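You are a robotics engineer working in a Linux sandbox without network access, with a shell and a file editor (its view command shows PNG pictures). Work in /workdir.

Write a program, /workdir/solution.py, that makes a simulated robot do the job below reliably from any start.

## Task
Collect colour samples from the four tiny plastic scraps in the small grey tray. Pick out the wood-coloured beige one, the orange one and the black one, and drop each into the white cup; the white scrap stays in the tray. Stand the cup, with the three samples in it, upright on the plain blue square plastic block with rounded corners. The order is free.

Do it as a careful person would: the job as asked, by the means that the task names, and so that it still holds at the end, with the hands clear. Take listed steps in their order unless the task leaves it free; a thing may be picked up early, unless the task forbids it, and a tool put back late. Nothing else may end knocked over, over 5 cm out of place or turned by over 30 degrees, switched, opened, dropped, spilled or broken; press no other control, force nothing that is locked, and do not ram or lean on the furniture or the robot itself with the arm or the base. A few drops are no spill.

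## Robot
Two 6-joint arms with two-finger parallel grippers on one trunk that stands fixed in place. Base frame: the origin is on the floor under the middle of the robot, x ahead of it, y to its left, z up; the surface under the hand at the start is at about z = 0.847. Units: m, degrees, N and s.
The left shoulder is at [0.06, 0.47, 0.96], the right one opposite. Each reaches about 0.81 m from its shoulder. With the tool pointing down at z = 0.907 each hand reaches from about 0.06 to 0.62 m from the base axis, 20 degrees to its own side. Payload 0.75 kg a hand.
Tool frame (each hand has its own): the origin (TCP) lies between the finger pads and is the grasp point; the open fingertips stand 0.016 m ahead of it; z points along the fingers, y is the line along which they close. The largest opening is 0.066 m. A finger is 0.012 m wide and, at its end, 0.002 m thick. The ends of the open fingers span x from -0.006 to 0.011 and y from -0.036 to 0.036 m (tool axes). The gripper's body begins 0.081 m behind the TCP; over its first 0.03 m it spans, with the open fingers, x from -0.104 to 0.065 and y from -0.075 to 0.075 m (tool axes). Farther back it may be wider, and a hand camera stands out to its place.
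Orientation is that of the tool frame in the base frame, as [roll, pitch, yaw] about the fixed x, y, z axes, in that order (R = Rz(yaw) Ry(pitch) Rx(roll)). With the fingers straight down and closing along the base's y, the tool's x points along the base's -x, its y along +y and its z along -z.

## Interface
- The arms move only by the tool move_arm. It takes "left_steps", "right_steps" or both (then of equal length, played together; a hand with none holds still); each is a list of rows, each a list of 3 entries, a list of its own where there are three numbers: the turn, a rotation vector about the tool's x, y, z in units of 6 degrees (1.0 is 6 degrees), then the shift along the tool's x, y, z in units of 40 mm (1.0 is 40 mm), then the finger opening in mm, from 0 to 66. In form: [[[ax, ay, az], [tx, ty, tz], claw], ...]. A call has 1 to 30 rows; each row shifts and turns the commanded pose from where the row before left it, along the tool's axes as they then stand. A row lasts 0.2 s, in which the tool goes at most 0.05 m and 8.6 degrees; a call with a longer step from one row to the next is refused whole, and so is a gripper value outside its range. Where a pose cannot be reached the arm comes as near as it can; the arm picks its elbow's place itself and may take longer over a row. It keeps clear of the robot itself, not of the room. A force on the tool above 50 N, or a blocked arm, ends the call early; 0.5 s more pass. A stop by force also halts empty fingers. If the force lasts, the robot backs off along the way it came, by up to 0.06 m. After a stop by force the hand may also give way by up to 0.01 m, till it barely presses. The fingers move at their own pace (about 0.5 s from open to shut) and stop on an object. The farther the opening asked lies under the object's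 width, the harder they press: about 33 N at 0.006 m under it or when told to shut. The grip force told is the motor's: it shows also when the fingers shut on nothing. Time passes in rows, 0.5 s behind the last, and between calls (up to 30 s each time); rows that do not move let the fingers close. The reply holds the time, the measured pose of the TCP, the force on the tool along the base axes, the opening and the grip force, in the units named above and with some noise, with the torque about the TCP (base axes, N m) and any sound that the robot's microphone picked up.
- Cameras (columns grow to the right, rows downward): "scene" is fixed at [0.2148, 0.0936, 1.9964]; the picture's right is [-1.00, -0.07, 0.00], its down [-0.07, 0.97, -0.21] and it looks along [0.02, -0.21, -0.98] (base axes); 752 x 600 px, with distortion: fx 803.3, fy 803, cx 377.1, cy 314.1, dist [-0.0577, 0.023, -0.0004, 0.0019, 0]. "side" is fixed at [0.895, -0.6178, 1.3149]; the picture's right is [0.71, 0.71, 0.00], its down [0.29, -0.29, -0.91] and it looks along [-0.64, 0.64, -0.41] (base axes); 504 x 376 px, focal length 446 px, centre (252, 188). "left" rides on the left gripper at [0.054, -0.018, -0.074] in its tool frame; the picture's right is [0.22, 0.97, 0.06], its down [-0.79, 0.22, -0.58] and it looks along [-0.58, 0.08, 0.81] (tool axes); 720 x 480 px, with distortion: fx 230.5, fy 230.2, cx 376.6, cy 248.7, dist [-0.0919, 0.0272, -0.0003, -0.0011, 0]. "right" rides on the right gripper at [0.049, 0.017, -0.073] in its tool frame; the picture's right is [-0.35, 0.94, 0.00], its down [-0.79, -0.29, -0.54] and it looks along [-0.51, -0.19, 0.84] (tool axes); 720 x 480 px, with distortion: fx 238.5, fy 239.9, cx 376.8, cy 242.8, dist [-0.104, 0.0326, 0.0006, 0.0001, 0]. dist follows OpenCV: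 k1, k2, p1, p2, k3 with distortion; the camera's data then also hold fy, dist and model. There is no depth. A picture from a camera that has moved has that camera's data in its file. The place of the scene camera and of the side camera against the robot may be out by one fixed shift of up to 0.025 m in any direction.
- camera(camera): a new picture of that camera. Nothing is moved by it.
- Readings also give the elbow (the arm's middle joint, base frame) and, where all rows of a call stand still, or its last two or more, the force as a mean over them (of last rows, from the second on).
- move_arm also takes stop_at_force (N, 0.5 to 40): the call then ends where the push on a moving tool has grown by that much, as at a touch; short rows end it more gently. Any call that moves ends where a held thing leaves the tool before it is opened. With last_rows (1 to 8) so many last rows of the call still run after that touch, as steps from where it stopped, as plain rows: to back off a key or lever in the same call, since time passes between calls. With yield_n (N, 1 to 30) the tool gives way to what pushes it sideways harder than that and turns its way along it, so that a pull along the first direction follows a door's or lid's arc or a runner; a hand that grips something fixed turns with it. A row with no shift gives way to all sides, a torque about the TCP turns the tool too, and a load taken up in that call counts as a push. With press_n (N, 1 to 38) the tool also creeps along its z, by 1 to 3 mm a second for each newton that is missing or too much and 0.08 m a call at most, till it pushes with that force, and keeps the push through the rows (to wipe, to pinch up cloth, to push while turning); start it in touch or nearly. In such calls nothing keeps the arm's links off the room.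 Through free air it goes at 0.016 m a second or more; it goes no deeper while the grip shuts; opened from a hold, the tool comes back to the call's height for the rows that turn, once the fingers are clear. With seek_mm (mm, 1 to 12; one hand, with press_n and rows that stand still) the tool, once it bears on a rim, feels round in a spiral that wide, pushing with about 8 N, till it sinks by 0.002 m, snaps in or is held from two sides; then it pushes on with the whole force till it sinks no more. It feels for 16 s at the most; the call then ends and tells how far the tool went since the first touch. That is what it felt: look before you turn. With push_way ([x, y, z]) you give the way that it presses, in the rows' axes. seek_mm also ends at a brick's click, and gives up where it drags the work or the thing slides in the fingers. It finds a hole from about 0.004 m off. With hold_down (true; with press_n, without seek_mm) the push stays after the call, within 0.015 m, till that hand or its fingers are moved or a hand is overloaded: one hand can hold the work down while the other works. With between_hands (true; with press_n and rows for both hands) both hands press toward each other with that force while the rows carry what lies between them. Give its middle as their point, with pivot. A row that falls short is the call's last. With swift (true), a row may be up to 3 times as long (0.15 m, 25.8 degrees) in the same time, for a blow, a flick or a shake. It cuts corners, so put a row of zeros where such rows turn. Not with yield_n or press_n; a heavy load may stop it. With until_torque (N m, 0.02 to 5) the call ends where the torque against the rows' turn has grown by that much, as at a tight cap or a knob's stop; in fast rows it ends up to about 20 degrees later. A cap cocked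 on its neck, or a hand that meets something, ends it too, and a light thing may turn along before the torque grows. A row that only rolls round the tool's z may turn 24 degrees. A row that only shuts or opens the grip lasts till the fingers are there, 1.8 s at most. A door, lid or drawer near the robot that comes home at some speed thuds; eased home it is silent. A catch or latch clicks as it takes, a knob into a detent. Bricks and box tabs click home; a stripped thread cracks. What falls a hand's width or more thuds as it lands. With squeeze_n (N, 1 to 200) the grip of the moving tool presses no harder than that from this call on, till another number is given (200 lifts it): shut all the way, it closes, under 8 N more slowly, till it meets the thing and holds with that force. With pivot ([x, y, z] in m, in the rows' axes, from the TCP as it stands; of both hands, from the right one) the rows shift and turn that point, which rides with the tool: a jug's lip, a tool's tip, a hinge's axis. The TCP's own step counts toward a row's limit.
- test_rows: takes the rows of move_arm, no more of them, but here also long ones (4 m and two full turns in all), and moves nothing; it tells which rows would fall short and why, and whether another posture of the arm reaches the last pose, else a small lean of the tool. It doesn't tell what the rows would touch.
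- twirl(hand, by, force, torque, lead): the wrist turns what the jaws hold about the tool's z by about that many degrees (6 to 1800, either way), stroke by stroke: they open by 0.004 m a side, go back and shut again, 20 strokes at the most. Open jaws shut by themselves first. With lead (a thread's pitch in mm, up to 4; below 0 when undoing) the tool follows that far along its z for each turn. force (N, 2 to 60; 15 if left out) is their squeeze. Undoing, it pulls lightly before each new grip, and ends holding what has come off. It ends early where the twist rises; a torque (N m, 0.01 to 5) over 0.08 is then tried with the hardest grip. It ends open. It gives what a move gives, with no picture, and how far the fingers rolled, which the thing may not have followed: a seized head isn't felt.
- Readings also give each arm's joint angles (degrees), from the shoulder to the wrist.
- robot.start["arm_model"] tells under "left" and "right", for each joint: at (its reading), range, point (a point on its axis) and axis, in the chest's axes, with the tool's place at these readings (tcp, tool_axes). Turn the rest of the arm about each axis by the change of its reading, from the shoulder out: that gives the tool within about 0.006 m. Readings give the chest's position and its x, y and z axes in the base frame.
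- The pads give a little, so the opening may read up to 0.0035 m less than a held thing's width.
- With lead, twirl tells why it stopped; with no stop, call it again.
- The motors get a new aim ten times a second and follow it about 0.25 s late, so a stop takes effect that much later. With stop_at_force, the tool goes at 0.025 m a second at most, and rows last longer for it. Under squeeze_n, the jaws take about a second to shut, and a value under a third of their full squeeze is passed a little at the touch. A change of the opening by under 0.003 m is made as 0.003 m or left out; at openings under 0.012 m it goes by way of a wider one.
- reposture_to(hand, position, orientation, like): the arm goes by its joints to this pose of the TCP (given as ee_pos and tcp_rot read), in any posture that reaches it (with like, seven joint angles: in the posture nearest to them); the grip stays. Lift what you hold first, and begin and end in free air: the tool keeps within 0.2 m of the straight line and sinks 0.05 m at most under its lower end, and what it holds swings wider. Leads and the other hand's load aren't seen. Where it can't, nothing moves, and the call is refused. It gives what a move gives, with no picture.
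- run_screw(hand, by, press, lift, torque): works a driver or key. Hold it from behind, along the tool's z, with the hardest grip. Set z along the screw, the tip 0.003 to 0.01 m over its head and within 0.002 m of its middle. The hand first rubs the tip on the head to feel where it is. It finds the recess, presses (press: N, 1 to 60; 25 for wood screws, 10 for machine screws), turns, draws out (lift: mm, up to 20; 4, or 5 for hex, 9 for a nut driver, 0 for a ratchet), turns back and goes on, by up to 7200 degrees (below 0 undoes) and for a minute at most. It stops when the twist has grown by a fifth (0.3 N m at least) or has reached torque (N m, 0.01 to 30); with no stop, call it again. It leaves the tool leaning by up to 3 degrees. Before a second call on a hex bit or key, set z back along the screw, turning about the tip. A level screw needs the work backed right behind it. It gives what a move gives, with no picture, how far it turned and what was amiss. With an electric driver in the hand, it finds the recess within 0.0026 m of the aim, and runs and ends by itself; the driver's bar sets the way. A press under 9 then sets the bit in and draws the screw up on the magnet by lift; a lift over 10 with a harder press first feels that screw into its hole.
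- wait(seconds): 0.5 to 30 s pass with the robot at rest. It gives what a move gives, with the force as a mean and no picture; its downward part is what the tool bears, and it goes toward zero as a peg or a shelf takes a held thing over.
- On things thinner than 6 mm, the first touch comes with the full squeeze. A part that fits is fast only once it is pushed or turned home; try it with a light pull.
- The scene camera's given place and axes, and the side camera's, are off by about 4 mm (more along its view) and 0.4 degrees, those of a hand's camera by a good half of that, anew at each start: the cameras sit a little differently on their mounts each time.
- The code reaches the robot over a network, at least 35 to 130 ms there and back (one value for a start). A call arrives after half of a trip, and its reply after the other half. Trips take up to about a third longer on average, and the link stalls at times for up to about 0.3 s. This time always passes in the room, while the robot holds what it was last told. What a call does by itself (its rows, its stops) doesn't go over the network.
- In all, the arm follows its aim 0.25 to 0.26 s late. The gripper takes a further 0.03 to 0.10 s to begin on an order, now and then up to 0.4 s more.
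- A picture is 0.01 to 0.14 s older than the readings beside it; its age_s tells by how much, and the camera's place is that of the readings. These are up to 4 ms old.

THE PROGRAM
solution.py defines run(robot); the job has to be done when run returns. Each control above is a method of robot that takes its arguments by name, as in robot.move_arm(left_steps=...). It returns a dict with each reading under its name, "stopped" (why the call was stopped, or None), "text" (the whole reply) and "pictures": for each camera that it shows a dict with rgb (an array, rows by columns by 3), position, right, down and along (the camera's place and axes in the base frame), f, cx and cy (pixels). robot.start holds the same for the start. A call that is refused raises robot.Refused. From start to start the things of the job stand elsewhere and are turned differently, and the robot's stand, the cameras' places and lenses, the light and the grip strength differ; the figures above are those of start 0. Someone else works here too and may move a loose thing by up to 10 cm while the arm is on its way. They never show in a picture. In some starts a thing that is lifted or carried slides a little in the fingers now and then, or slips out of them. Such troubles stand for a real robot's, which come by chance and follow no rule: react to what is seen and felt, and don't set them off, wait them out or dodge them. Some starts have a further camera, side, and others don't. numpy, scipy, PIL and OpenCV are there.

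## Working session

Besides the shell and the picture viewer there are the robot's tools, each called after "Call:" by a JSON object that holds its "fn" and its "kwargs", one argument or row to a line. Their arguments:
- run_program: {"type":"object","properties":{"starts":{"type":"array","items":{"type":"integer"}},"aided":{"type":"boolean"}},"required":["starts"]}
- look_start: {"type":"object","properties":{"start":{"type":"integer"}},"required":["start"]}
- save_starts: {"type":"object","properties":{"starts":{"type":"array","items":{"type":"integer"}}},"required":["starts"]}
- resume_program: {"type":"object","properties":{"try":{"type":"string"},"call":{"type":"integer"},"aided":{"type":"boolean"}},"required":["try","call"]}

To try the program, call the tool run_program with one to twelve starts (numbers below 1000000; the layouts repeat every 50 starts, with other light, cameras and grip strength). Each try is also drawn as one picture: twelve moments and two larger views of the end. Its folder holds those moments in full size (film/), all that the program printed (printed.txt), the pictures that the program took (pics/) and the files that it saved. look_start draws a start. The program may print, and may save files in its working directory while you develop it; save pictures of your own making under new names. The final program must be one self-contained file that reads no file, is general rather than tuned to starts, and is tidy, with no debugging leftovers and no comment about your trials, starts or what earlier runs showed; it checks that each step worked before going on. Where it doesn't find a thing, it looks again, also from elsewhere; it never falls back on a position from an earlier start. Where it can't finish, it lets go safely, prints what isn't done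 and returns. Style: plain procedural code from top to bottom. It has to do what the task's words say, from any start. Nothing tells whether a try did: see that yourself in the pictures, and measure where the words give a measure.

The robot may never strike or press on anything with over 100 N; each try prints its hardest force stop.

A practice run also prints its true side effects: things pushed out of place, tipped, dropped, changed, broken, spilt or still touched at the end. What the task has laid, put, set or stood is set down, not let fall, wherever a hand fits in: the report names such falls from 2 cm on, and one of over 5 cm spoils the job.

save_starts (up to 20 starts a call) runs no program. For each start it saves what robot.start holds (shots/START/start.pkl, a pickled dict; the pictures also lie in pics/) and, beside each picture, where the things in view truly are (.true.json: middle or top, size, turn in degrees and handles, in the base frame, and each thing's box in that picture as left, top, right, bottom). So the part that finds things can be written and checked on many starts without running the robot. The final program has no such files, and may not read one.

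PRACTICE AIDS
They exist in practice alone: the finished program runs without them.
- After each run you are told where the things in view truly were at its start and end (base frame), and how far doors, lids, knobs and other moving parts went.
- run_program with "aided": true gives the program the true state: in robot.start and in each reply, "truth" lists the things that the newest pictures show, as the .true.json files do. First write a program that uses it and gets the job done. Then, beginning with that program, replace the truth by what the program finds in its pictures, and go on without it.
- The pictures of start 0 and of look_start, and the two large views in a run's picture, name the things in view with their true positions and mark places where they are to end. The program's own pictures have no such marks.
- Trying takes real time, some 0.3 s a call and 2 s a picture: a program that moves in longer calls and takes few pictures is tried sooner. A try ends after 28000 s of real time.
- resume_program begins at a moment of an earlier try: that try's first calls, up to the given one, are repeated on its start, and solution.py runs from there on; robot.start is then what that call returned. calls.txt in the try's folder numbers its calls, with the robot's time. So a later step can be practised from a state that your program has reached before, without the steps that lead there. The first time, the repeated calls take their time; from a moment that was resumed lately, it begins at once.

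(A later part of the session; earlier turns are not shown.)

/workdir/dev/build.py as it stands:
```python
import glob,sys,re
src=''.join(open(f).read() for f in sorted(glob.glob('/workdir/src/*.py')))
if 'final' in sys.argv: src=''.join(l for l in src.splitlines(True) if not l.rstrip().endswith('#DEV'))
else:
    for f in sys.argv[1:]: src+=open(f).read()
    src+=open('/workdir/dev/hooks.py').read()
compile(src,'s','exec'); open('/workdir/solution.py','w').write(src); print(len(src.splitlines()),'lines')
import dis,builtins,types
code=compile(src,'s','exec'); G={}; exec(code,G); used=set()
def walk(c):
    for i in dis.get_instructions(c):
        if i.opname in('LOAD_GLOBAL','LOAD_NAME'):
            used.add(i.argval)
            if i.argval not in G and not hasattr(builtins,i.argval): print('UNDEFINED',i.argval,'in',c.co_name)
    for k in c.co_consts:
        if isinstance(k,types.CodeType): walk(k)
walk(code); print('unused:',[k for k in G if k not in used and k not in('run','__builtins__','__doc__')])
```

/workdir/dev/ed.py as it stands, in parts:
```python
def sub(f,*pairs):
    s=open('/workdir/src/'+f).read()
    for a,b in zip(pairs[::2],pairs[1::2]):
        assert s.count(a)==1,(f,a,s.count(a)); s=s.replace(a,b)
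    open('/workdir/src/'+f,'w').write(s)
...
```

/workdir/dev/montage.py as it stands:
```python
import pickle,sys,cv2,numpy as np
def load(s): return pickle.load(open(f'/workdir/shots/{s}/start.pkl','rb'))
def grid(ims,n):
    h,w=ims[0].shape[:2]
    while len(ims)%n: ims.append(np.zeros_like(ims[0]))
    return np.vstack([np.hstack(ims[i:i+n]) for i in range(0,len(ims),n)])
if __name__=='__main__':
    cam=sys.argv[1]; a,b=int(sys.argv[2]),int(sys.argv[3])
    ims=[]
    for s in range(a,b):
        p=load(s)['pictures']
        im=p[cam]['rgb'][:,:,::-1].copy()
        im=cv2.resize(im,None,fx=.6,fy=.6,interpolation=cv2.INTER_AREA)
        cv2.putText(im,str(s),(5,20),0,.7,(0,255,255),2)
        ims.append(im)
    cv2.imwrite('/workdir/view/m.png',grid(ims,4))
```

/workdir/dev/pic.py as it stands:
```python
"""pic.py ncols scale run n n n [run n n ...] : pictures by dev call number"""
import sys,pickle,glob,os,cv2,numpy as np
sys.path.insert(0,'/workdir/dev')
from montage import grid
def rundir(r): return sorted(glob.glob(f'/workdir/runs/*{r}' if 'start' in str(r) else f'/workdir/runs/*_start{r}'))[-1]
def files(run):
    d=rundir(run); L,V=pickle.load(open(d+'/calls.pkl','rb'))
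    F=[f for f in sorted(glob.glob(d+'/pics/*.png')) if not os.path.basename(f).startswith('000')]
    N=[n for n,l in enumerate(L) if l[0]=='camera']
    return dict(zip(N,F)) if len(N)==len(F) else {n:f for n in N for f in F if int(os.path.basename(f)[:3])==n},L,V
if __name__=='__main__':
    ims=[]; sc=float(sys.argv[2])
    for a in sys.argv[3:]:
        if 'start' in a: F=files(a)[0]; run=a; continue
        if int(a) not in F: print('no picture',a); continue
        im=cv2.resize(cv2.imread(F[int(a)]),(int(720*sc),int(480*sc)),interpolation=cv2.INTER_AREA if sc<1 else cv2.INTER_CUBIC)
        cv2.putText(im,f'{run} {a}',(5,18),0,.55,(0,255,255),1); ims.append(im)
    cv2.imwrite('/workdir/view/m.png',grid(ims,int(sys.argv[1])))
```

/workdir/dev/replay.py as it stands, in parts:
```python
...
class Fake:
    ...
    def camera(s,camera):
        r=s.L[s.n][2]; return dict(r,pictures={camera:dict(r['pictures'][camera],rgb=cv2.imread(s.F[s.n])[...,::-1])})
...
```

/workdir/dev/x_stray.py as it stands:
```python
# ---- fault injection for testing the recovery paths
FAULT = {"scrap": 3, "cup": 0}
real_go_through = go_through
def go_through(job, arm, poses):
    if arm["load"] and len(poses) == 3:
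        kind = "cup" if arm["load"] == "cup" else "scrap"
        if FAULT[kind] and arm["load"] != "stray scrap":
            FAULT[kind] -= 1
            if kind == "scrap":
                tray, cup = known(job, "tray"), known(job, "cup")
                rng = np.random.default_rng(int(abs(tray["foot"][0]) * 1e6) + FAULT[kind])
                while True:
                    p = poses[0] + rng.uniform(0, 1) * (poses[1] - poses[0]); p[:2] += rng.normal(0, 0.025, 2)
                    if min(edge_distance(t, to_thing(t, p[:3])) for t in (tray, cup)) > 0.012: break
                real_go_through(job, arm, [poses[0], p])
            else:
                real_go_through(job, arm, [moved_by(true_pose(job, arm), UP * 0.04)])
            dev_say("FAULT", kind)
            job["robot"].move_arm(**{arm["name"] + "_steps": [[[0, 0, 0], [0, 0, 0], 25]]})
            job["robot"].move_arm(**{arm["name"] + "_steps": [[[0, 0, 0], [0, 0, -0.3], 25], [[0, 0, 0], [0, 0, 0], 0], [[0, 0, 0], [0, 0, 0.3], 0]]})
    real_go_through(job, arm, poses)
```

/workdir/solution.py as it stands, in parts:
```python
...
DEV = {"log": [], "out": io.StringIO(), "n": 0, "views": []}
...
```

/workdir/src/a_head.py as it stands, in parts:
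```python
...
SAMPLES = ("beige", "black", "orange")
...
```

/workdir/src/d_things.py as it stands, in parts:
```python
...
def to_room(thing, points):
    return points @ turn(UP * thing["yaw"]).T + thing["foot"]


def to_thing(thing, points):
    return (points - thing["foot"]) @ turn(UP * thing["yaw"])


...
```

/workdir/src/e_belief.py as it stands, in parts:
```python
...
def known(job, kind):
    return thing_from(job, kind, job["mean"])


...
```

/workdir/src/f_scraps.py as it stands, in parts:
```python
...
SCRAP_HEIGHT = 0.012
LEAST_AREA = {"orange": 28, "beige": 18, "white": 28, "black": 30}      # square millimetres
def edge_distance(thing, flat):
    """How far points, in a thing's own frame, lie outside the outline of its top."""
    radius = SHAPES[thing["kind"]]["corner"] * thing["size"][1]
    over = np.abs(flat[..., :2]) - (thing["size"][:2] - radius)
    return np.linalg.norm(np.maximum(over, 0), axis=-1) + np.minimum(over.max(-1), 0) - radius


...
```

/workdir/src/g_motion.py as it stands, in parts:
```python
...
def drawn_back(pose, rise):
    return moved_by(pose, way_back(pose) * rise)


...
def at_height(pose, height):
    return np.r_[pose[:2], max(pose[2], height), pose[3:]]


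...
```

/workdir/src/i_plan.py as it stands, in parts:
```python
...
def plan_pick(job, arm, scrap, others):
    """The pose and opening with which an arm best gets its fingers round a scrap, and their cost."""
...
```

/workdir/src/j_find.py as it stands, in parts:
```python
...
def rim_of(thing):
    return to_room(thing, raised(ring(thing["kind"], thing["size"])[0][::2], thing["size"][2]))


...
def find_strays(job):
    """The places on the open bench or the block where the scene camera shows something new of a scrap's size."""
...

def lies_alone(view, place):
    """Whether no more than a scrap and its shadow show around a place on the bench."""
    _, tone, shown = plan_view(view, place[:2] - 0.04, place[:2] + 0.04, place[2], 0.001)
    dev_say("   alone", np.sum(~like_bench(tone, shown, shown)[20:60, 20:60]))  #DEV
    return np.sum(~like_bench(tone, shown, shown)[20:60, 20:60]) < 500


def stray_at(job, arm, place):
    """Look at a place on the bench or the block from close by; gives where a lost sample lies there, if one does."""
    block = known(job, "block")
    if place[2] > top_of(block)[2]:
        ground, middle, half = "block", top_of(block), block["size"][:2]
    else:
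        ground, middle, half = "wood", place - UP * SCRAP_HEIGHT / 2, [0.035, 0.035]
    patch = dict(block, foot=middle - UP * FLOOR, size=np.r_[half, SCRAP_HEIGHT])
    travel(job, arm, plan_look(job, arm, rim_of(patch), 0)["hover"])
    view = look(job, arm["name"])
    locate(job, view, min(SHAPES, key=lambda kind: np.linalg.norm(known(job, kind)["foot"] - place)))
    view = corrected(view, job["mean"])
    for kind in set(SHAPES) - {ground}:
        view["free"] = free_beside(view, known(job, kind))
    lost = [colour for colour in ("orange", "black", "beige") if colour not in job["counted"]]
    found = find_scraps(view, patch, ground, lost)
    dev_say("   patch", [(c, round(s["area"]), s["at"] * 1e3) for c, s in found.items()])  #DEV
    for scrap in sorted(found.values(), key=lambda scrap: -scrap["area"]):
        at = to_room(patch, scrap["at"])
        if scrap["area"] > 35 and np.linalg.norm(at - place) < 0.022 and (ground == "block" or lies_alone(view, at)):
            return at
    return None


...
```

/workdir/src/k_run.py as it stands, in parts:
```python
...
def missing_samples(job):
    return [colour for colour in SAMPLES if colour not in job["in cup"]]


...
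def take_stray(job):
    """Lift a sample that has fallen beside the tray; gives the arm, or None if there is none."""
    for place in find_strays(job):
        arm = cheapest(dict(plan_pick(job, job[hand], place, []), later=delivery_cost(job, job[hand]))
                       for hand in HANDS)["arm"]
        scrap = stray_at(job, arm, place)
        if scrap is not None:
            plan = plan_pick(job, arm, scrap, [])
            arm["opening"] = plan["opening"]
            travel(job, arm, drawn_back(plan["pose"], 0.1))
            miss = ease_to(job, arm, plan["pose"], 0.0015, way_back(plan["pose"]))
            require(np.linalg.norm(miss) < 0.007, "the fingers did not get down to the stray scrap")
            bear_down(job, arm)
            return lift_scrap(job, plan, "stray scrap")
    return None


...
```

Call:
{"fn": "run_program", "kwargs": {
  "starts": [4046,4002,4007,4011,4013,4021],
  "aided": true
}}

```text
start 4046: the program ran to its end; ended at 373 s after 226 calls; force stops 0; side effects: none; picture: runs/069_start4046/film.png
truly, at the start (base frame, m): purge scrap middle [0.407, 0.104, 0.854], turned -153.0 degrees; desiccant cup middle [0.495, -0.188, 0.879], turned 169.0 degrees; purge scrap middle [0.448, 0.093, 0.854], turned -109.0 degrees; purge scrap middle [0.447, 0.047, 0.854], turned -93.0 degrees; weighing riser top [0.447, -0.296, 0.876], turned -139.0 degrees; scrap tray middle [0.44, 0.067, 0.867], turned -88.0 degrees; purge scrap middle [0.451, 0.02, 0.854], turned -88.0 degrees; weighing riser middle [0.447, -0.296, 0.86], turned -135.0 degrees; sponge middle [0.594, -0.221, 0.86]; printed gear middle [0.644, 0.093, 0.852], turned 39.0 degrees; printed bracket middle [0.651, -0.107, 0.865], turned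 1.0 degrees
truly, at the end (base frame, m): purge scrap middle [0.384, 0.041, 0.851], turned -86.0 degrees; desiccant cup middle [0.449, -0.3, 0.911], turned 157.0 degrees; purge scrap middle [0.447, -0.316, 0.887], turned -173.0 degrees; purge scrap middle [0.452, -0.295, 0.886], turned -130.0 degrees; weighing riser top [0.447, -0.296, 0.876], turned -139.0 degrees; weighing riser middle [0.447, -0.296, 0.86], turned -135.0 degrees; scrap tray middle [0.439, 0.067, 0.867], turned -87.0 degrees
truly, parts that move: printer nine screen turns from -12 (shut) to 25 (open) degrees: -0 at the start, -0 to -0 on the way, -0 at the end
Setback: the black scrap is not in the fingers
Setback: the orange scrap is not in the fingers
Setback: the beige scrap is not in the fingers
Not done: the beige scrap is not seen in the cup

start 4002: the program ran to its end; ended at 331 s after 196 calls; force stops 0; side effects: none; picture: runs/069_start4002/film.png
truly, at the start (base frame, m): purge scrap middle [0.436, 0.105, 0.857], turned 49.0 degrees; desiccant cup middle [0.432, -0.134, 0.887], turned -60.0 degrees; purge scrap middle [0.416, 0.159, 0.857], turned -169.0 degrees; purge scrap middle [0.434, 0.136, 0.857], turned -22.0 degrees; weighing riser top [0.394, -0.299, 0.876], turned -22.0 degrees; scrap tray middle [0.436, 0.122, 0.871], turned -103.0 degrees; purge scrap middle [0.436, 0.074, 0.857], turned -103.0 degrees; weighing riser middle [0.394, -0.299, 0.862], turned -18.0 degrees; printed bracket middle [0.548, -0.162, 0.866], turned -31.0 degrees; printed gear middle [0.565, -0.029, 0.855], turned 114.0 degrees; sponge middle [0.546, -0.304, 0.863]
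truly, at the end (base frame, m): purge scrap middle [0.527, -0.086, 0.854], turned -31.0 degrees; desiccant cup middle [0.392, -0.298, 0.916], turned -79.0 degrees; purge scrap middle [0.386, -0.304, 0.888], turned 63.0 degrees; purge scrap middle [0.387, -0.278, 0.888], turned 105.0 degrees; weighing riser top [0.394, -0.298, 0.876], turned -22.0 degrees; weighing riser middle [0.394, -0.298, 0.862], turned -18.0 degrees; scrap tray middle [0.436, 0.122, 0.871], turned -103.0 degrees; purge scrap middle [0.436, 0.074, 0.857], turned -103.0 degrees
truly, parts that move: printer nine screen turns from -12 (shut) to 25 (open) degrees: -0 at the start, -0 to -0 on the way, -0 at the end; printer nine bed slides from -220 (shut) to 24 (open) mm: -120 at the start, -120 to -120 on the way, -120 at the end
Setback: the beige scrap is not in the fingers
Setback: the black scrap is not in the fingers
Setback: the orange scrap is not in the fingers
Not done: the beige scrap is not seen in the cup

start 4007: the program ran to its end; ended at 257 s after 160 calls; force stops 0; side effects: none; picture: runs/069_start4007/film.png
truly, at the start (base frame, m): purge scrap middle [0.337, 0.159, 0.854], turned -62.0 degrees; desiccant cup middle [0.476, -0.078, 0.884], turned 33.0 degrees; purge scrap middle [0.341, 0.097, 0.854], turned -32.0 degrees; purge scrap middle [0.364, 0.14, 0.854], turned -83.0 degrees; weighing riser top [0.482, -0.263, 0.872], turned 134.0 degrees; scrap tray middle [0.343, 0.114, 0.868], turned -96.0 degrees; purge scrap middle [0.348, 0.068, 0.854], turned -96.0 degrees; weighing riser middle [0.482, -0.263, 0.858], turned 138.0 degrees; sponge middle [0.589, -0.093, 0.86]; printed gear middle [0.589, 0.099, 0.852], turned -96.0 degrees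; nail brush middle [0.629, -0.211, 0.861], turned -144.0 degrees
truly, at the end (base frame, m): desiccant cup middle [0.483, -0.262, 0.913], turned 16.0 degrees; purge scrap middle [0.542, 0.15, 0.851], turned -54.0 degrees; purge scrap middle [0.485, -0.258, 0.883], turned -178.0 degrees; weighing riser top [0.482, -0.263, 0.872], turned 134.0 degrees; scrap tray middle [0.343, 0.114, 0.868], turned -96.0 degrees; purge scrap middle [0.348, 0.068, 0.854], turned -96.0 degrees
truly, parts that move: printer nine screen turns from -12 (shut) to 25 (open) degrees: -0 at the start, -0 to -0 on the way, -0 at the end; dryer heat dial turns from -50 (shut) to 50 (open) degrees: -50 at the start, -50 to -50 on the way, -50 at the end
Setback: the orange scrap is not in the fingers
Setback: the black scrap is not in the fingers
Setback: the beige scrap is not in the fingers
Not done: the beige scrap is not seen in the cup; the orange scrap is not seen in the cup

start 4011: the program ran to its end; ended at 331 s after 202 calls; force stops 0; side effects: none; picture: runs/069_start4011/film.png
truly, at the start (base frame, m): purge scrap middle [0.379, 0.055, 0.866], turned -60.0 degrees; desiccant cup middle [0.4, -0.15, 0.896], turned 24.0 degrees; purge scrap middle [0.336, 0.06, 0.866], turned 75.0 degrees; purge scrap middle [0.325, 0.019, 0.866], turned 167.0 degrees; weighing riser top [0.428, -0.283, 0.885], turned -94.0 degrees; scrap tray middle [0.356, 0.023, 0.878], turned -98.0 degrees; purge scrap middle [0.358, -0.026, 0.866], turned -98.0 degrees; weighing riser middle [0.428, -0.283, 0.87], turned -90.0 degrees; printed bracket middle [0.51, 0.13, 0.875], turned -66.0 degrees; nail brush middle [0.55, -0.197, 0.872], turned -114.0 degrees;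 sponge middle [0.594, -0.004, 0.872]; printed gear middle [0.521, 0.289, 0.863], turned -53.0 degrees; sanding block middle [0.579, -0.358, 0.87], turned -50.0 degrees; printed gear middle [0.618, 0.145, 0.863], turned -68.0 degrees
truly, at the end (base frame, m): purge scrap middle [0.441, -0.289, 0.897], turned -148.0 degrees; desiccant cup middle [0.425, -0.287, 0.925], turned 10.0 degrees; purge scrap middle [0.431, -0.268, 0.896], turned 88.0 degrees; purge scrap middle [0.418, -0.284, 0.897], turned 80.0 degrees; weighing riser top [0.427, -0.283, 0.885], turned -94.0 degrees; scrap tray middle [0.356, 0.036, 0.878], turned -99.0 degrees; purge scrap middle [0.358, -0.015, 0.866], turned -99.0 degrees; weighing riser middle [0.427, -0.283, 0.87], turned -90.0 degrees
truly, parts that move: dryer heat dial turns from -50 (shut) to 50 (open) degrees: -50 at the start, -50 to -50 on the way, -50 at the end
Setback: the beige scrap is not in the fingers
Setback: the black scrap is not in the fingers
Setback: the orange scrap is not in the fingers
Done.

start 4013: the program ran to its end; ended at 370 s after 205 calls; force stops 0; side effects: none; picture: runs/069_start4013/film.png
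truly, at the start (base frame, m): purge scrap middle [0.504, 0.227, 0.869], turned -49.0 degrees; desiccant cup middle [0.538, 0.004, 0.894], turned 8.0 degrees; purge scrap middle [0.518, 0.154, 0.869], turned -117.0 degrees; purge scrap middle [0.53, 0.193, 0.869], turned -123.0 degrees; weighing riser top [0.452, -0.103, 0.888], turned 77.0 degrees; weighing riser middle [0.452, -0.103, 0.874], turned 81.0 degrees; scrap tray middle [0.539, 0.181, 0.881], turned -85.0 degrees; purge scrap middle [0.553, 0.139, 0.869], turned -85.0 degrees; sponge middle [0.62, -0.042, 0.875]; printed gear middle [0.663, 0.134, 0.867], turned -116.0 degrees; printed bracket middle [0.667, 0.056, 0.878], turned -36.0 degrees; printed gear middle [0.669, 0.259, 0.867], turned -69.0 degrees
truly, at the end (base frame, m): purge scrap middle [0.469, -0.106, 0.899], turned 79.0 degrees; desiccant cup middle [0.451, -0.102, 0.923], turned 5.0 degrees; purge scrap middle [0.448, -0.103, 0.897], turned 166.0 degrees; purge scrap middle [0.589, -0.013, 0.865], turned -56.0 degrees; weighing riser top [0.452, -0.103, 0.888], turned 77.0 degrees; weighing riser middle [0.452, -0.103, 0.874], turned 81.0 degrees
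truly, parts that move: printer nine screen turns from -12 (shut) to 25 (open) degrees: -0 at the start, -0 to -0 on the way, -0 at the end; printer nine bed slides from -220 (shut) to 24 (open) mm: -120 at the start, -120 to -120 on the way, -120 at the end
Setback: the black scrap is not in the fingers
Setback: the orange scrap is not in the fingers
Setback: the beige scrap is not in the fingers
Not done: the black scrap is not seen in the cup

start 4021: the program ran to its end; ended at 322 s after 198 calls; force stops 0; side effects: none; picture: runs/069_start4021/film.png
truly, at the start (base frame, m): purge scrap middle [0.445, 0.162, 0.854], turned 46.0 degrees; desiccant cup middle [0.461, -0.023, 0.881], turned -75.0 degrees; purge scrap middle [0.421, 0.197, 0.854], turned 20.0 degrees; purge scrap middle [0.401, 0.118, 0.854], turned 36.0 degrees; weighing riser top [0.285, -0.176, 0.876], turned -36.0 degrees; weighing riser middle [0.285, -0.176, 0.86], turned -32.0 degrees; scrap tray middle [0.426, 0.152, 0.868], turned -85.0 degrees; purge scrap middle [0.44, 0.105, 0.854], turned -85.0 degrees; printed gear middle [0.524, 0.184, 0.852], turned -142.0 degrees; sponge middle [0.543, -0.13, 0.86]; printed bracket middle [0.578, -0.006, 0.863], turned -11.0 degrees; printed gear middle [0.583, 0.112, 0.852], turned -24.0 degrees; sanding block middle [0.528, -0.36, 0.859], turned -26.0 degrees
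truly, at the end (base frame, m): purge scrap middle [0.272, -0.185, 0.887], turned -143.0 degrees; desiccant cup middle [0.283, -0.173, 0.914], turned -71.0 degrees; purge scrap middle [0.265, -0.173, 0.886], turned 120.0 degrees; purge scrap middle [0.273, -0.158, 0.887], turned -81.0 degrees; weighing riser top [0.285, -0.176, 0.876], turned -36.0 degrees; weighing riser middle [0.285, -0.176, 0.86], turned -32.0 degrees; scrap tray middle [0.426, 0.152, 0.868], turned -85.0 degrees; purge scrap middle [0.44, 0.105, 0.854], turned -85.0 degrees
truly, parts that move: printer nine screen turns from -12 (shut) to 25 (open) degrees: -0 at the start, -0 to -0 on the way, -0 at the end; printer nine lamp key slides from 0 (shut) to 2 (open) mm: -0 at the start, -0 to -0 on the way, -0 at the end; printer nine bed slides from -220 (shut) to 24 (open) mm: -120 at the start, -120 to -120 on the way, -120 at the end
Setback: the orange scrap is not in the fingers
Setback: the black scrap is not in the fingers
Setback: the beige scrap is not in the fingers
Done.
```

```bash
cd /workdir && cat > dev/st.py <<'E'
import sys,re,glob
for a in sys.argv[1:]:
  for f in sorted(glob.glob(f'/workdir/runs/{a}/dev.txt')):
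    t=re.sub(r'\n \[',' [',open(f).read()); print(f.split('/')[-2]); n=''
    for l in t.splitlines():
        if ' sees ' in l: n=l.split()[0]
        if re.match(r' +(stray|patch|alone)',l): print(' ',n,re.sub(r' +',' ',l.replace('array','').replace("'",'')).replace(', 10. ]',']').replace(', 10.]',']')[:150])
E
python3 dev/st.py 069_start4046 069_start4002 069_start4007 069_start4013
```

```text
069_start4046
  110  stray [[ 478. -96.] [ 502. -118.]] [73.2 45.4] 0.73
  112  patch [(orange, 99, ([ 1.4, 1.1])), (black, 60, ([ 4.4, -24.8])), (beige, 10, ([ -5.2, -29.6]))]
  112  alone 250
  143  stray [[ 500. -110.]] [71.3] 0.71
  145  patch [(black, 184, ([-8. , -8.4])), (beige, 4, ([26. , 15.4]))]
  145  alone 212
  177  stray [] [] 0.05
  218  stray [[ 472. -298.] [ 516. -274.]] [ 6.6 15.4] 0.15
  220  patch [(beige, 18, ([ 1.3, 11.8]))]
  222  patch [(beige, 56, ([44.1, 46.1]))]
069_start4002
  80  stray [[446. -46.] [480. 0.] [526. -82.]] [ 75.2 128. 19.9] 1.28
  82  patch [(orange, 0, ([-0.5, -0.5])), (black, 106, ([-0.3, -1.3])), (beige, 2, ([ 4.9, 6.2]))]
  82  alone 130
  114  stray [[444. -46.] [524. -82.]] [75.3 18.8] 0.75
  116  patch [(orange, 65, ([-0.4, -2. ])), (beige, 5, ([ 2.5, 5.7]))]
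  116  alone 167
  147  stray [[524. -82.]] [19.4] 0.19
  149  patch [(beige, 23, ([ 4.6, 2. ]))]
  186  stray [[ 326. -320.] [ 424. -272.] [ 524. -82.]] [ 6.3 8.6 17.8] 0.18
  188  patch [(beige, 24, ([ 5.5, -6.4]))]
  190  patch [(beige, 31, ([49.3, 48.6]))]
  192  patch [(beige, 1, ([-16.4, 21.4]))]
069_start4007
  81  stray [[440. -12.]] [89.7] 0.9
  83  patch [(orange, 0, ([-0.5, -0.5])), (black, 125, ([-12. , 0.4])), (beige, 17, ([ 6.6, -28.3]))]
  83  alone 167
  113  stray [] [] 0.02
  154  stray [[ 478. -248.]] [48.9] 0.49
  156  patch [(orange, 0, ([-0.3, -0.3])), (beige, 0, ([-0.3, -0.3]))]
069_start4013
  84  stray [[496. 28.] [516. 66.] [584. -16.]] [23.3 88.5 99. ] 0.99
  87  patch [(orange, 0, ([-0.5, -0.5])), (black, 85, ([ 4.5, -1.5])), (beige, 26, ([ 7.5, 13.7]))]
  87  alone 1277
  91  patch [(orange, 125, ([-1.4, -1.5])), (black, 0, ([-9.3, 5.4])), (beige, 9, ([ 25.6, -29.1]))]
  91  alone 228
  119  stray [[496. 26.] [584. -16.]] [ 27.8 104.2] 1.04
  122  patch [(black, 114, ([ 5.9, -1.9])), (beige, 31, ([ 7.3, 12.9]))]
  122  alone 1066
  126  patch [(black, 20, ([-0.9, -0.2])), (beige, 51, ([ 1.7, 0.3]))]
  126  alone 23
  153  stray [[584. -16.]] [106.] 1.06
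  156  patch [(black, 93, ([ 6.6, -1.7]))]
  156  alone 955
  195  stray [[474. -94.] [584. -18.]] [10.9 65.6] 0.66
  198  patch [(black, 98, ([ 4.4, -0.1]))]
  198  alone 766
  201  patch [(black, 0, ([-0.4, -0.5]))]
```

```bash
cd /workdir && python3 dev/pic.py 3 0.72 069_start4046 177 069_start4002 149 188 069_start4007 113 069_start4013 126 156
```

```text
(no output)
```

View /workdir/view/m.png

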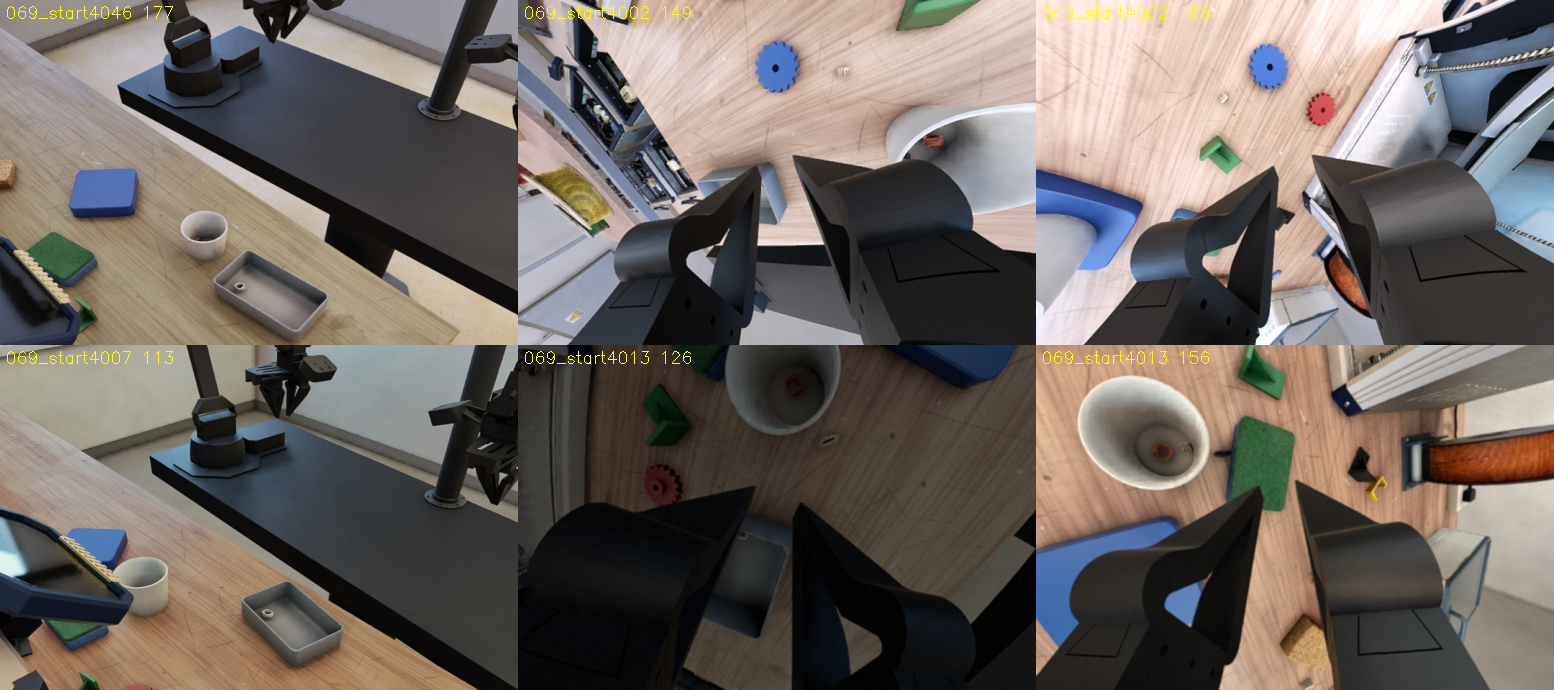

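```bash
cd /workdir/dev && python3 - <<'E'
from ed import *
sub('j_find.py','''    for scrap in sorted(found.values(), key=lambda scrap: -scrap["area"]):
        at = to_room(patch, scrap["at"])
        if scrap["area"] > 35 and np.linalg.norm(at - place) < 0.022 and (ground == "block" or lies_alone(view, at)):
            return at
''','''    for colour, scrap in sorted(found.items(), key=lambda item: -item[1]["area"]):
        at = to_room(patch, scrap["at"])
        fits = scrap["area"] > LEAST_AREA[colour] and np.linalg.norm(at - place) < 0.03
        if fits and (ground == "block" or lies_alone(view, at)):
            return at
''',
'def lies_alone(','''def blind_spots(job):
    """Places on the bench that the tray and the cup hide from the scene camera."""
    eye, height, places = job["first scene"]["eye"], job["mean"][0] + SCRAP_HEIGHT / 2, []
    for thing in (known(job, "tray"), known(job, "cup")):
        for point in rim_of(thing):
            place = np.r_[point[:2] + 0.7 * (point - eye)[:2] * (point[2] - height) / (eye - point)[2], height]
            outside = edge_distance(thing, to_thing(thing, place)) > 0.004
            if outside and all(np.linalg.norm(place - other) > 0.04 for other in places):
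                places.append(place)
    return places


def lies_alone(''')
sub('k_run.py','''    for place in find_strays(job):
''','''    surely_lost = job["dropped"] < len(SAMPLES) and missing_samples(job)
    for place in find_strays(job) + (blind_spots(job) if surely_lost else []):
''')
s=open('x_stray.py').read()
s=s.replace('"scrap": 3','"scrap": 1').replace('''                    p = poses[0] + rng.uniform(0, 1) * (poses[1] - poses[0]); p[:2] += rng.normal(0, 0.025, 2)
''','''                    B = blind_spots(job); p = poses[0].copy(); p[:2] = B[rng.integers(len(B))][:2] + rng.normal(0, 0.005, 2)
''').replace('''                real_go_through(job, arm, [poses[0], p])
''','''                q = plan_pick(job, arm, np.r_[p[:2], job["mean"][0] + 0.016], [])["pose"]
                real_go_through(job, arm, [poses[0], at_height(drawn_back(q, 0.1), poses[0][2]), drawn_back(q, 0.1), q])
''').replace('[0, 0, 0], 25]]})','[0, 0, 0], 25]]})').replace('[[0, 0, 0], [0, 0, -0.3], 25], [[0, 0, 0], [0, 0, 0], 0], [[0, 0, 0], [0, 0, 0.3], 0]]})','[[0, 0, 0], [0, 0, 0], 25]]}); o = arm["opening"]; l = arm["load"]; arm.update(opening=0.025, load=None); real_go_through(job, arm, [drawn_back(q, 0.1)]); arm.update(opening=o, load=l)')
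open('x_blind.py','w').write(s)
E
cd .. && grep -n "def ring" -A14 src/d_things.py; python3 dev/build.py dev/x_blind.py
```

```text
19:def ring(kind, size):
20-    """Points and outward normals round a thing's top, in its own frame."""
21-    radius = SHAPES[kind]["corner"] * size[1]
22-    core = np.array(size[:2]) - radius
23-    signs = np.array([[1, 1], [-1, 1], [-1, -1], [1, -1], [1, 1]])
24-    bent, straight = (16, 0) if kind == "cup" else (3, 14)
25-    points, normals = [], []
26-    for k in range(4):
27-        angles = np.pi / 2 * (k + np.r_[(np.arange(bent) + 0.5) / bent, np.ones(straight)])
28-        share = np.r_[np.zeros(bent), (np.arange(straight) + 0.5) / max(straight, 1)][:, None]
29-        normals.append(np.stack([np.cos(angles), np.sin(angles)], -1))
30-        points.append(core * (signs[k] + share * (signs[k + 1] - signs[k])) + radius * normals[-1])
31-    return np.vstack(points), np.vstack(normals)
32-
33-
1581 lines
unused: ['time']
```

Call:
{"fn": "run_program", "kwargs": {
  "starts": [4046,4003,4009,4015],
  "aided": true
}}

```text
start 4046: the program ran to its end; ended at 359 s after 224 calls; force stops 0; side effects: none; picture: runs/070_start4046/film.png
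truly, at the start (base frame, m): purge scrap middle [0.407, 0.104, 0.854], turned -153.0 degrees; desiccant cup middle [0.495, -0.188, 0.879], turned 169.0 degrees; purge scrap middle [0.448, 0.093, 0.854], turned -109.0 degrees; purge scrap middle [0.447, 0.047, 0.854], turned -93.0 degrees; weighing riser top [0.447, -0.296, 0.876], turned -139.0 degrees; scrap tray middle [0.44, 0.067, 0.867], turned -88.0 degrees; purge scrap middle [0.451, 0.02, 0.854], turned -88.0 degrees; weighing riser middle [0.447, -0.296, 0.86], turned -135.0 degrees; sponge middle [0.594, -0.221, 0.86]; printed gear middle [0.644, 0.093, 0.852], turned 39.0 degrees; printed bracket middle [0.651, -0.107, 0.865], turned 1.0 degrees
truly, at the end (base frame, m): desiccant cup middle [0.437, -0.3, 0.911], turned 145.0 degrees; purge scrap middle [0.452, -0.291, 0.886], turned 16.0 degrees; purge scrap middle [0.489, -0.248, 0.851], turned 89.0 degrees; weighing riser top [0.438, -0.299, 0.876], turned -137.0 degrees; weighing riser middle [0.438, -0.299, 0.86], turned -133.0 degrees; scrap tray middle [0.438, 0.068, 0.867], turned -87.0 degrees
truly, parts that move: printer nine screen turns from -12 (shut) to 25 (open) degrees: -0 at the start, -0 to -0 on the way, -0 at the end; dryer heat dial turns from -50 (shut) to 50 (open) degrees: -50 at the start, -50 to -50 on the way, -50 at the end
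Setback: the black scrap is not in the fingers
Not done: the black scrap is not seen in the cup

start 4003: the program ran to its end; ended at 203 s after 147 calls; force stops 0; side effects: none; picture: runs/070_start4003/film.png
truly, at the start (base frame, m): purge scrap middle [0.3, 0.196, 0.859], turned 126.0 degrees; desiccant cup middle [0.33, 0.029, 0.885], turned 25.0 degrees; purge scrap middle [0.304, 0.239, 0.859], turned -97.0 degrees; purge scrap middle [0.328, 0.221, 0.859], turned 12.0 degrees; weighing riser top [0.43, -0.169, 0.879], turned -7.0 degrees; scrap tray middle [0.311, 0.195, 0.872], turned -93.0 degrees; purge scrap middle [0.317, 0.151, 0.859], turned -93.0 degrees; weighing riser middle [0.43, -0.169, 0.864], turned -3.0 degrees; printed gear middle [0.564, 0.3, 0.858], turned 150.0 degrees; printed bracket middle [0.557, 0.095, 0.869], turned -36.0 degrees; printed gear middle [0.603, 0.18, 0.858], turned -61.0 degrees; sponge middle [0.612, -0.014, 0.865]; printer nine screen middle [0.68, 0.326, 1.306], turned to -0.0 degrees (shut -12.0, open 25.0)
truly, at the end (base frame, m): purge scrap middle [0.438, -0.171, 0.89], turned -170.0 degrees; desiccant cup middle [0.428, -0.171, 0.915], turned -4.0 degrees; purge scrap middle [0.426, -0.155, 0.89], turned -30.0 degrees; purge scrap middle [0.414, -0.168, 0.891], turned -100.0 degrees; weighing riser top [0.43, -0.169, 0.879], turned -7.0 degrees; scrap tray middle [0.306, 0.204, 0.872], turned -92.0 degrees; purge scrap middle [0.314, 0.159, 0.859], turned -93.0 degrees; weighing riser middle [0.43, -0.169, 0.864], turned -3.0 degrees
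truly, parts that move: printer nine screen turns from -12 (shut) to 25 (open) degrees: -0 at the start, -0 to -0 on the way, -0 at the end
Setback: the beige scrap is not in the fingers
Done.

start 4009: the program ran to its end; ended at 214 s after 145 calls; force stops 0; side effects: none; picture: runs/070_start4009/film.png
truly, at the start (base frame, m): purge scrap middle [0.375, -0.119, 0.863], turned -5.0 degrees; desiccant cup middle [0.418, 0.063, 0.888], turned -85.0 degrees; purge scrap middle [0.371, -0.167, 0.863], turned 125.0 degrees; purge scrap middle [0.339, -0.171, 0.863], turned -158.0 degrees; weighing riser top [0.382, 0.269, 0.883], turned -108.0 degrees; scrap tray middle [0.365, -0.166, 0.877], turned -97.0 degrees; purge scrap middle [0.369, -0.21, 0.863], turned -97.0 degrees; weighing riser middle [0.382, 0.269, 0.868], turned -104.0 degrees; printed gear middle [0.529, 0.133, 0.861], turned -121.0 degrees; printed bracket middle [0.53, 0.018, 0.872], turned 5.0 degrees; sponge middle [0.619, -0.149, 0.869]; printed gear middle [0.607, 0.074, 0.861], turned -97.0 degrees; sanding block middle [0.525, -0.445, 0.868], turned -75.0 degrees; nail brush middle [0.635, -0.304, 0.87], turned -86.0 degrees
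truly, at the end (base frame, m): purge scrap middle [0.368, 0.278, 0.895], turned -124.0 degrees; desiccant cup middle [0.381, 0.267, 0.919], turned -66.0 degrees; purge scrap middle [0.387, 0.281, 0.895], turned -95.0 degrees; purge scrap middle [0.364, 0.261, 0.893], turned 133.0 degrees; weighing riser top [0.382, 0.269, 0.883], turned -108.0 degrees; scrap tray middle [0.368, -0.177, 0.877], turned -98.0 degrees; purge scrap middle [0.37, -0.218, 0.863], turned -98.0 degrees; weighing riser middle [0.382, 0.269, 0.868], turned -104.0 degrees
truly, parts that move: printer nine bed slides from -220 (shut) to 24 (open) mm: -120 at the start, -120 to -120 on the way, -120 at the end
Setback: the orange scrap is not in the fingers
Done.

start 4015: the program ran to its end; ended at 216 s after 146 calls; force stops 0; side effects: none; picture: runs/070_start4015/film.png
truly, at the start (base frame, m): purge scrap middle [0.364, 0.218, 0.859], turned -118.0 degrees; desiccant cup middle [0.346, -0.137, 0.885], turned 3.0 degrees; purge scrap middle [0.37, 0.179, 0.859], turned -36.0 degrees; purge scrap middle [0.347, 0.152, 0.859], turned 102.0 degrees; weighing riser top [0.347, -0.277, 0.877], turned -95.0 degrees; scrap tray middle [0.355, 0.159, 0.871], turned -103.0 degrees; purge scrap middle [0.355, 0.111, 0.859], turned -103.0 degrees; weighing riser middle [0.347, -0.277, 0.863], turned -91.0 degrees; sponge middle [0.588, -0.122, 0.865]; printed gear middle [0.578, 0.167, 0.856], turned -32.0 degrees; printed bracket middle [0.62, 0.032, 0.867], turned 6.0 degrees
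truly, at the end (base frame, m): purge scrap middle [0.35, -0.293, 0.889], turned -52.0 degrees; desiccant cup middle [0.35, -0.277, 0.915], turned -5.0 degrees; purge scrap middle [0.356, -0.261, 0.889], turned -146.0 degrees; purge scrap middle [0.339, -0.267, 0.888], turned -172.0 degrees; weighing riser top [0.347, -0.277, 0.877], turned -95.0 degrees; weighing riser middle [0.347, -0.277, 0.863], turned -91.0 degrees; scrap tray middle [0.355, 0.156, 0.871], turned -102.0 degrees; purge scrap middle [0.355, 0.109, 0.859], turned -102.0 degrees
Setback: the black scrap is not in the fingers
Done.
```

```bash
cd /workdir && python3 dev/st.py '070_*' | cut -c1-110; python3 dev/build.py final; grep -c "DEV\|dev_\|dbg\|truth\|open(" solution.py; awk 'length>120{print FILENAME": "FNR}' solution.py; cp solution.py dev/final_v6.py
```

```text
070_start4003
  87  stray [[362. 272.]] [23.3] 0.23
  89  patch [(beige, 146, ([ 1. , -3.2]))]
  89  alone 68
070_start4009
  87  stray [[ 408. 150.] [ 422. -114.]] [73.5 9.9] 0.74
  89  patch [(orange, 28, ([-6.7, -3.1]))]
  89  alone 172
070_start4015
  88  stray [] [] 0.0
  90  patch [(black, 97, ([-4.2, -8.4]))]
  90  alone 164
070_start4046
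  128  stray [[ 366. -324.] [ 420. -250.] [ 424. -380.] [ 476. -280.] [ 516. -282.]] [12.7 13.7 7.3 7. 23.7] 0
  130  patch [(black, 0, ([-0.5, -0.5]))]
  132  patch [(black, 0, ([-0.5, -0.5]))]
  134  patch [(black, 0, ([-0.3, -0.3]))]
  137  patch [(black, 0, ([-0.5, -0.5]))]
  139  patch [(black, 0, ([-0.5, -0.5]))]
  141  patch [(black, 0, ([-0.5, -0.5]))]
  144  patch [(black, 0, ([-0.5, -0.5]))]
  146  patch [(black, 0, ([ 9.6, -28.6]))]
  148  patch [(black, 0, ([-0.5, -0.5]))]
  150  patch [(black, 0, ([-12.4, -6.7]))]
  152  patch [(black, 0, ([-0.5, -0.5]))]
  154  patch [(black, 0, ([-0.5, -0.5]))]
  194  stray [[ 366. -322.] [ 458. -370.] [ 516. -282.]] [65.7 20.7 58.5] 0.66
  196  patch [(black, 0, ([-0.3, -0.2]))]
  198  patch [(black, 0, ([-0.5, -0.5]))]
  200  patch [(black, 0, ([-0.3, -0.2]))]
  203  patch [(black, 0, ([-0.5, -0.5]))]
  206  patch [(black, 0, ([-7., 23.]))]
  208  patch [(black, 0, ([12.8, 17.1]))]
  210  patch [(black, 0, ([-0.5, -0.5]))]
  212  patch [(black, 0, ([-0.5, -0.5]))]
  214  patch [(black, 0, ([-0.5, -0.5]))]
  216  patch [(black, 0, ([-0.5, -0.5]))]
  218  patch [(black, 0, ([-0.5, -0.5]))]
  220  patch [(black, 0, ([-0.5, -0.5]))]
1502 lines
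unused: []
0
```

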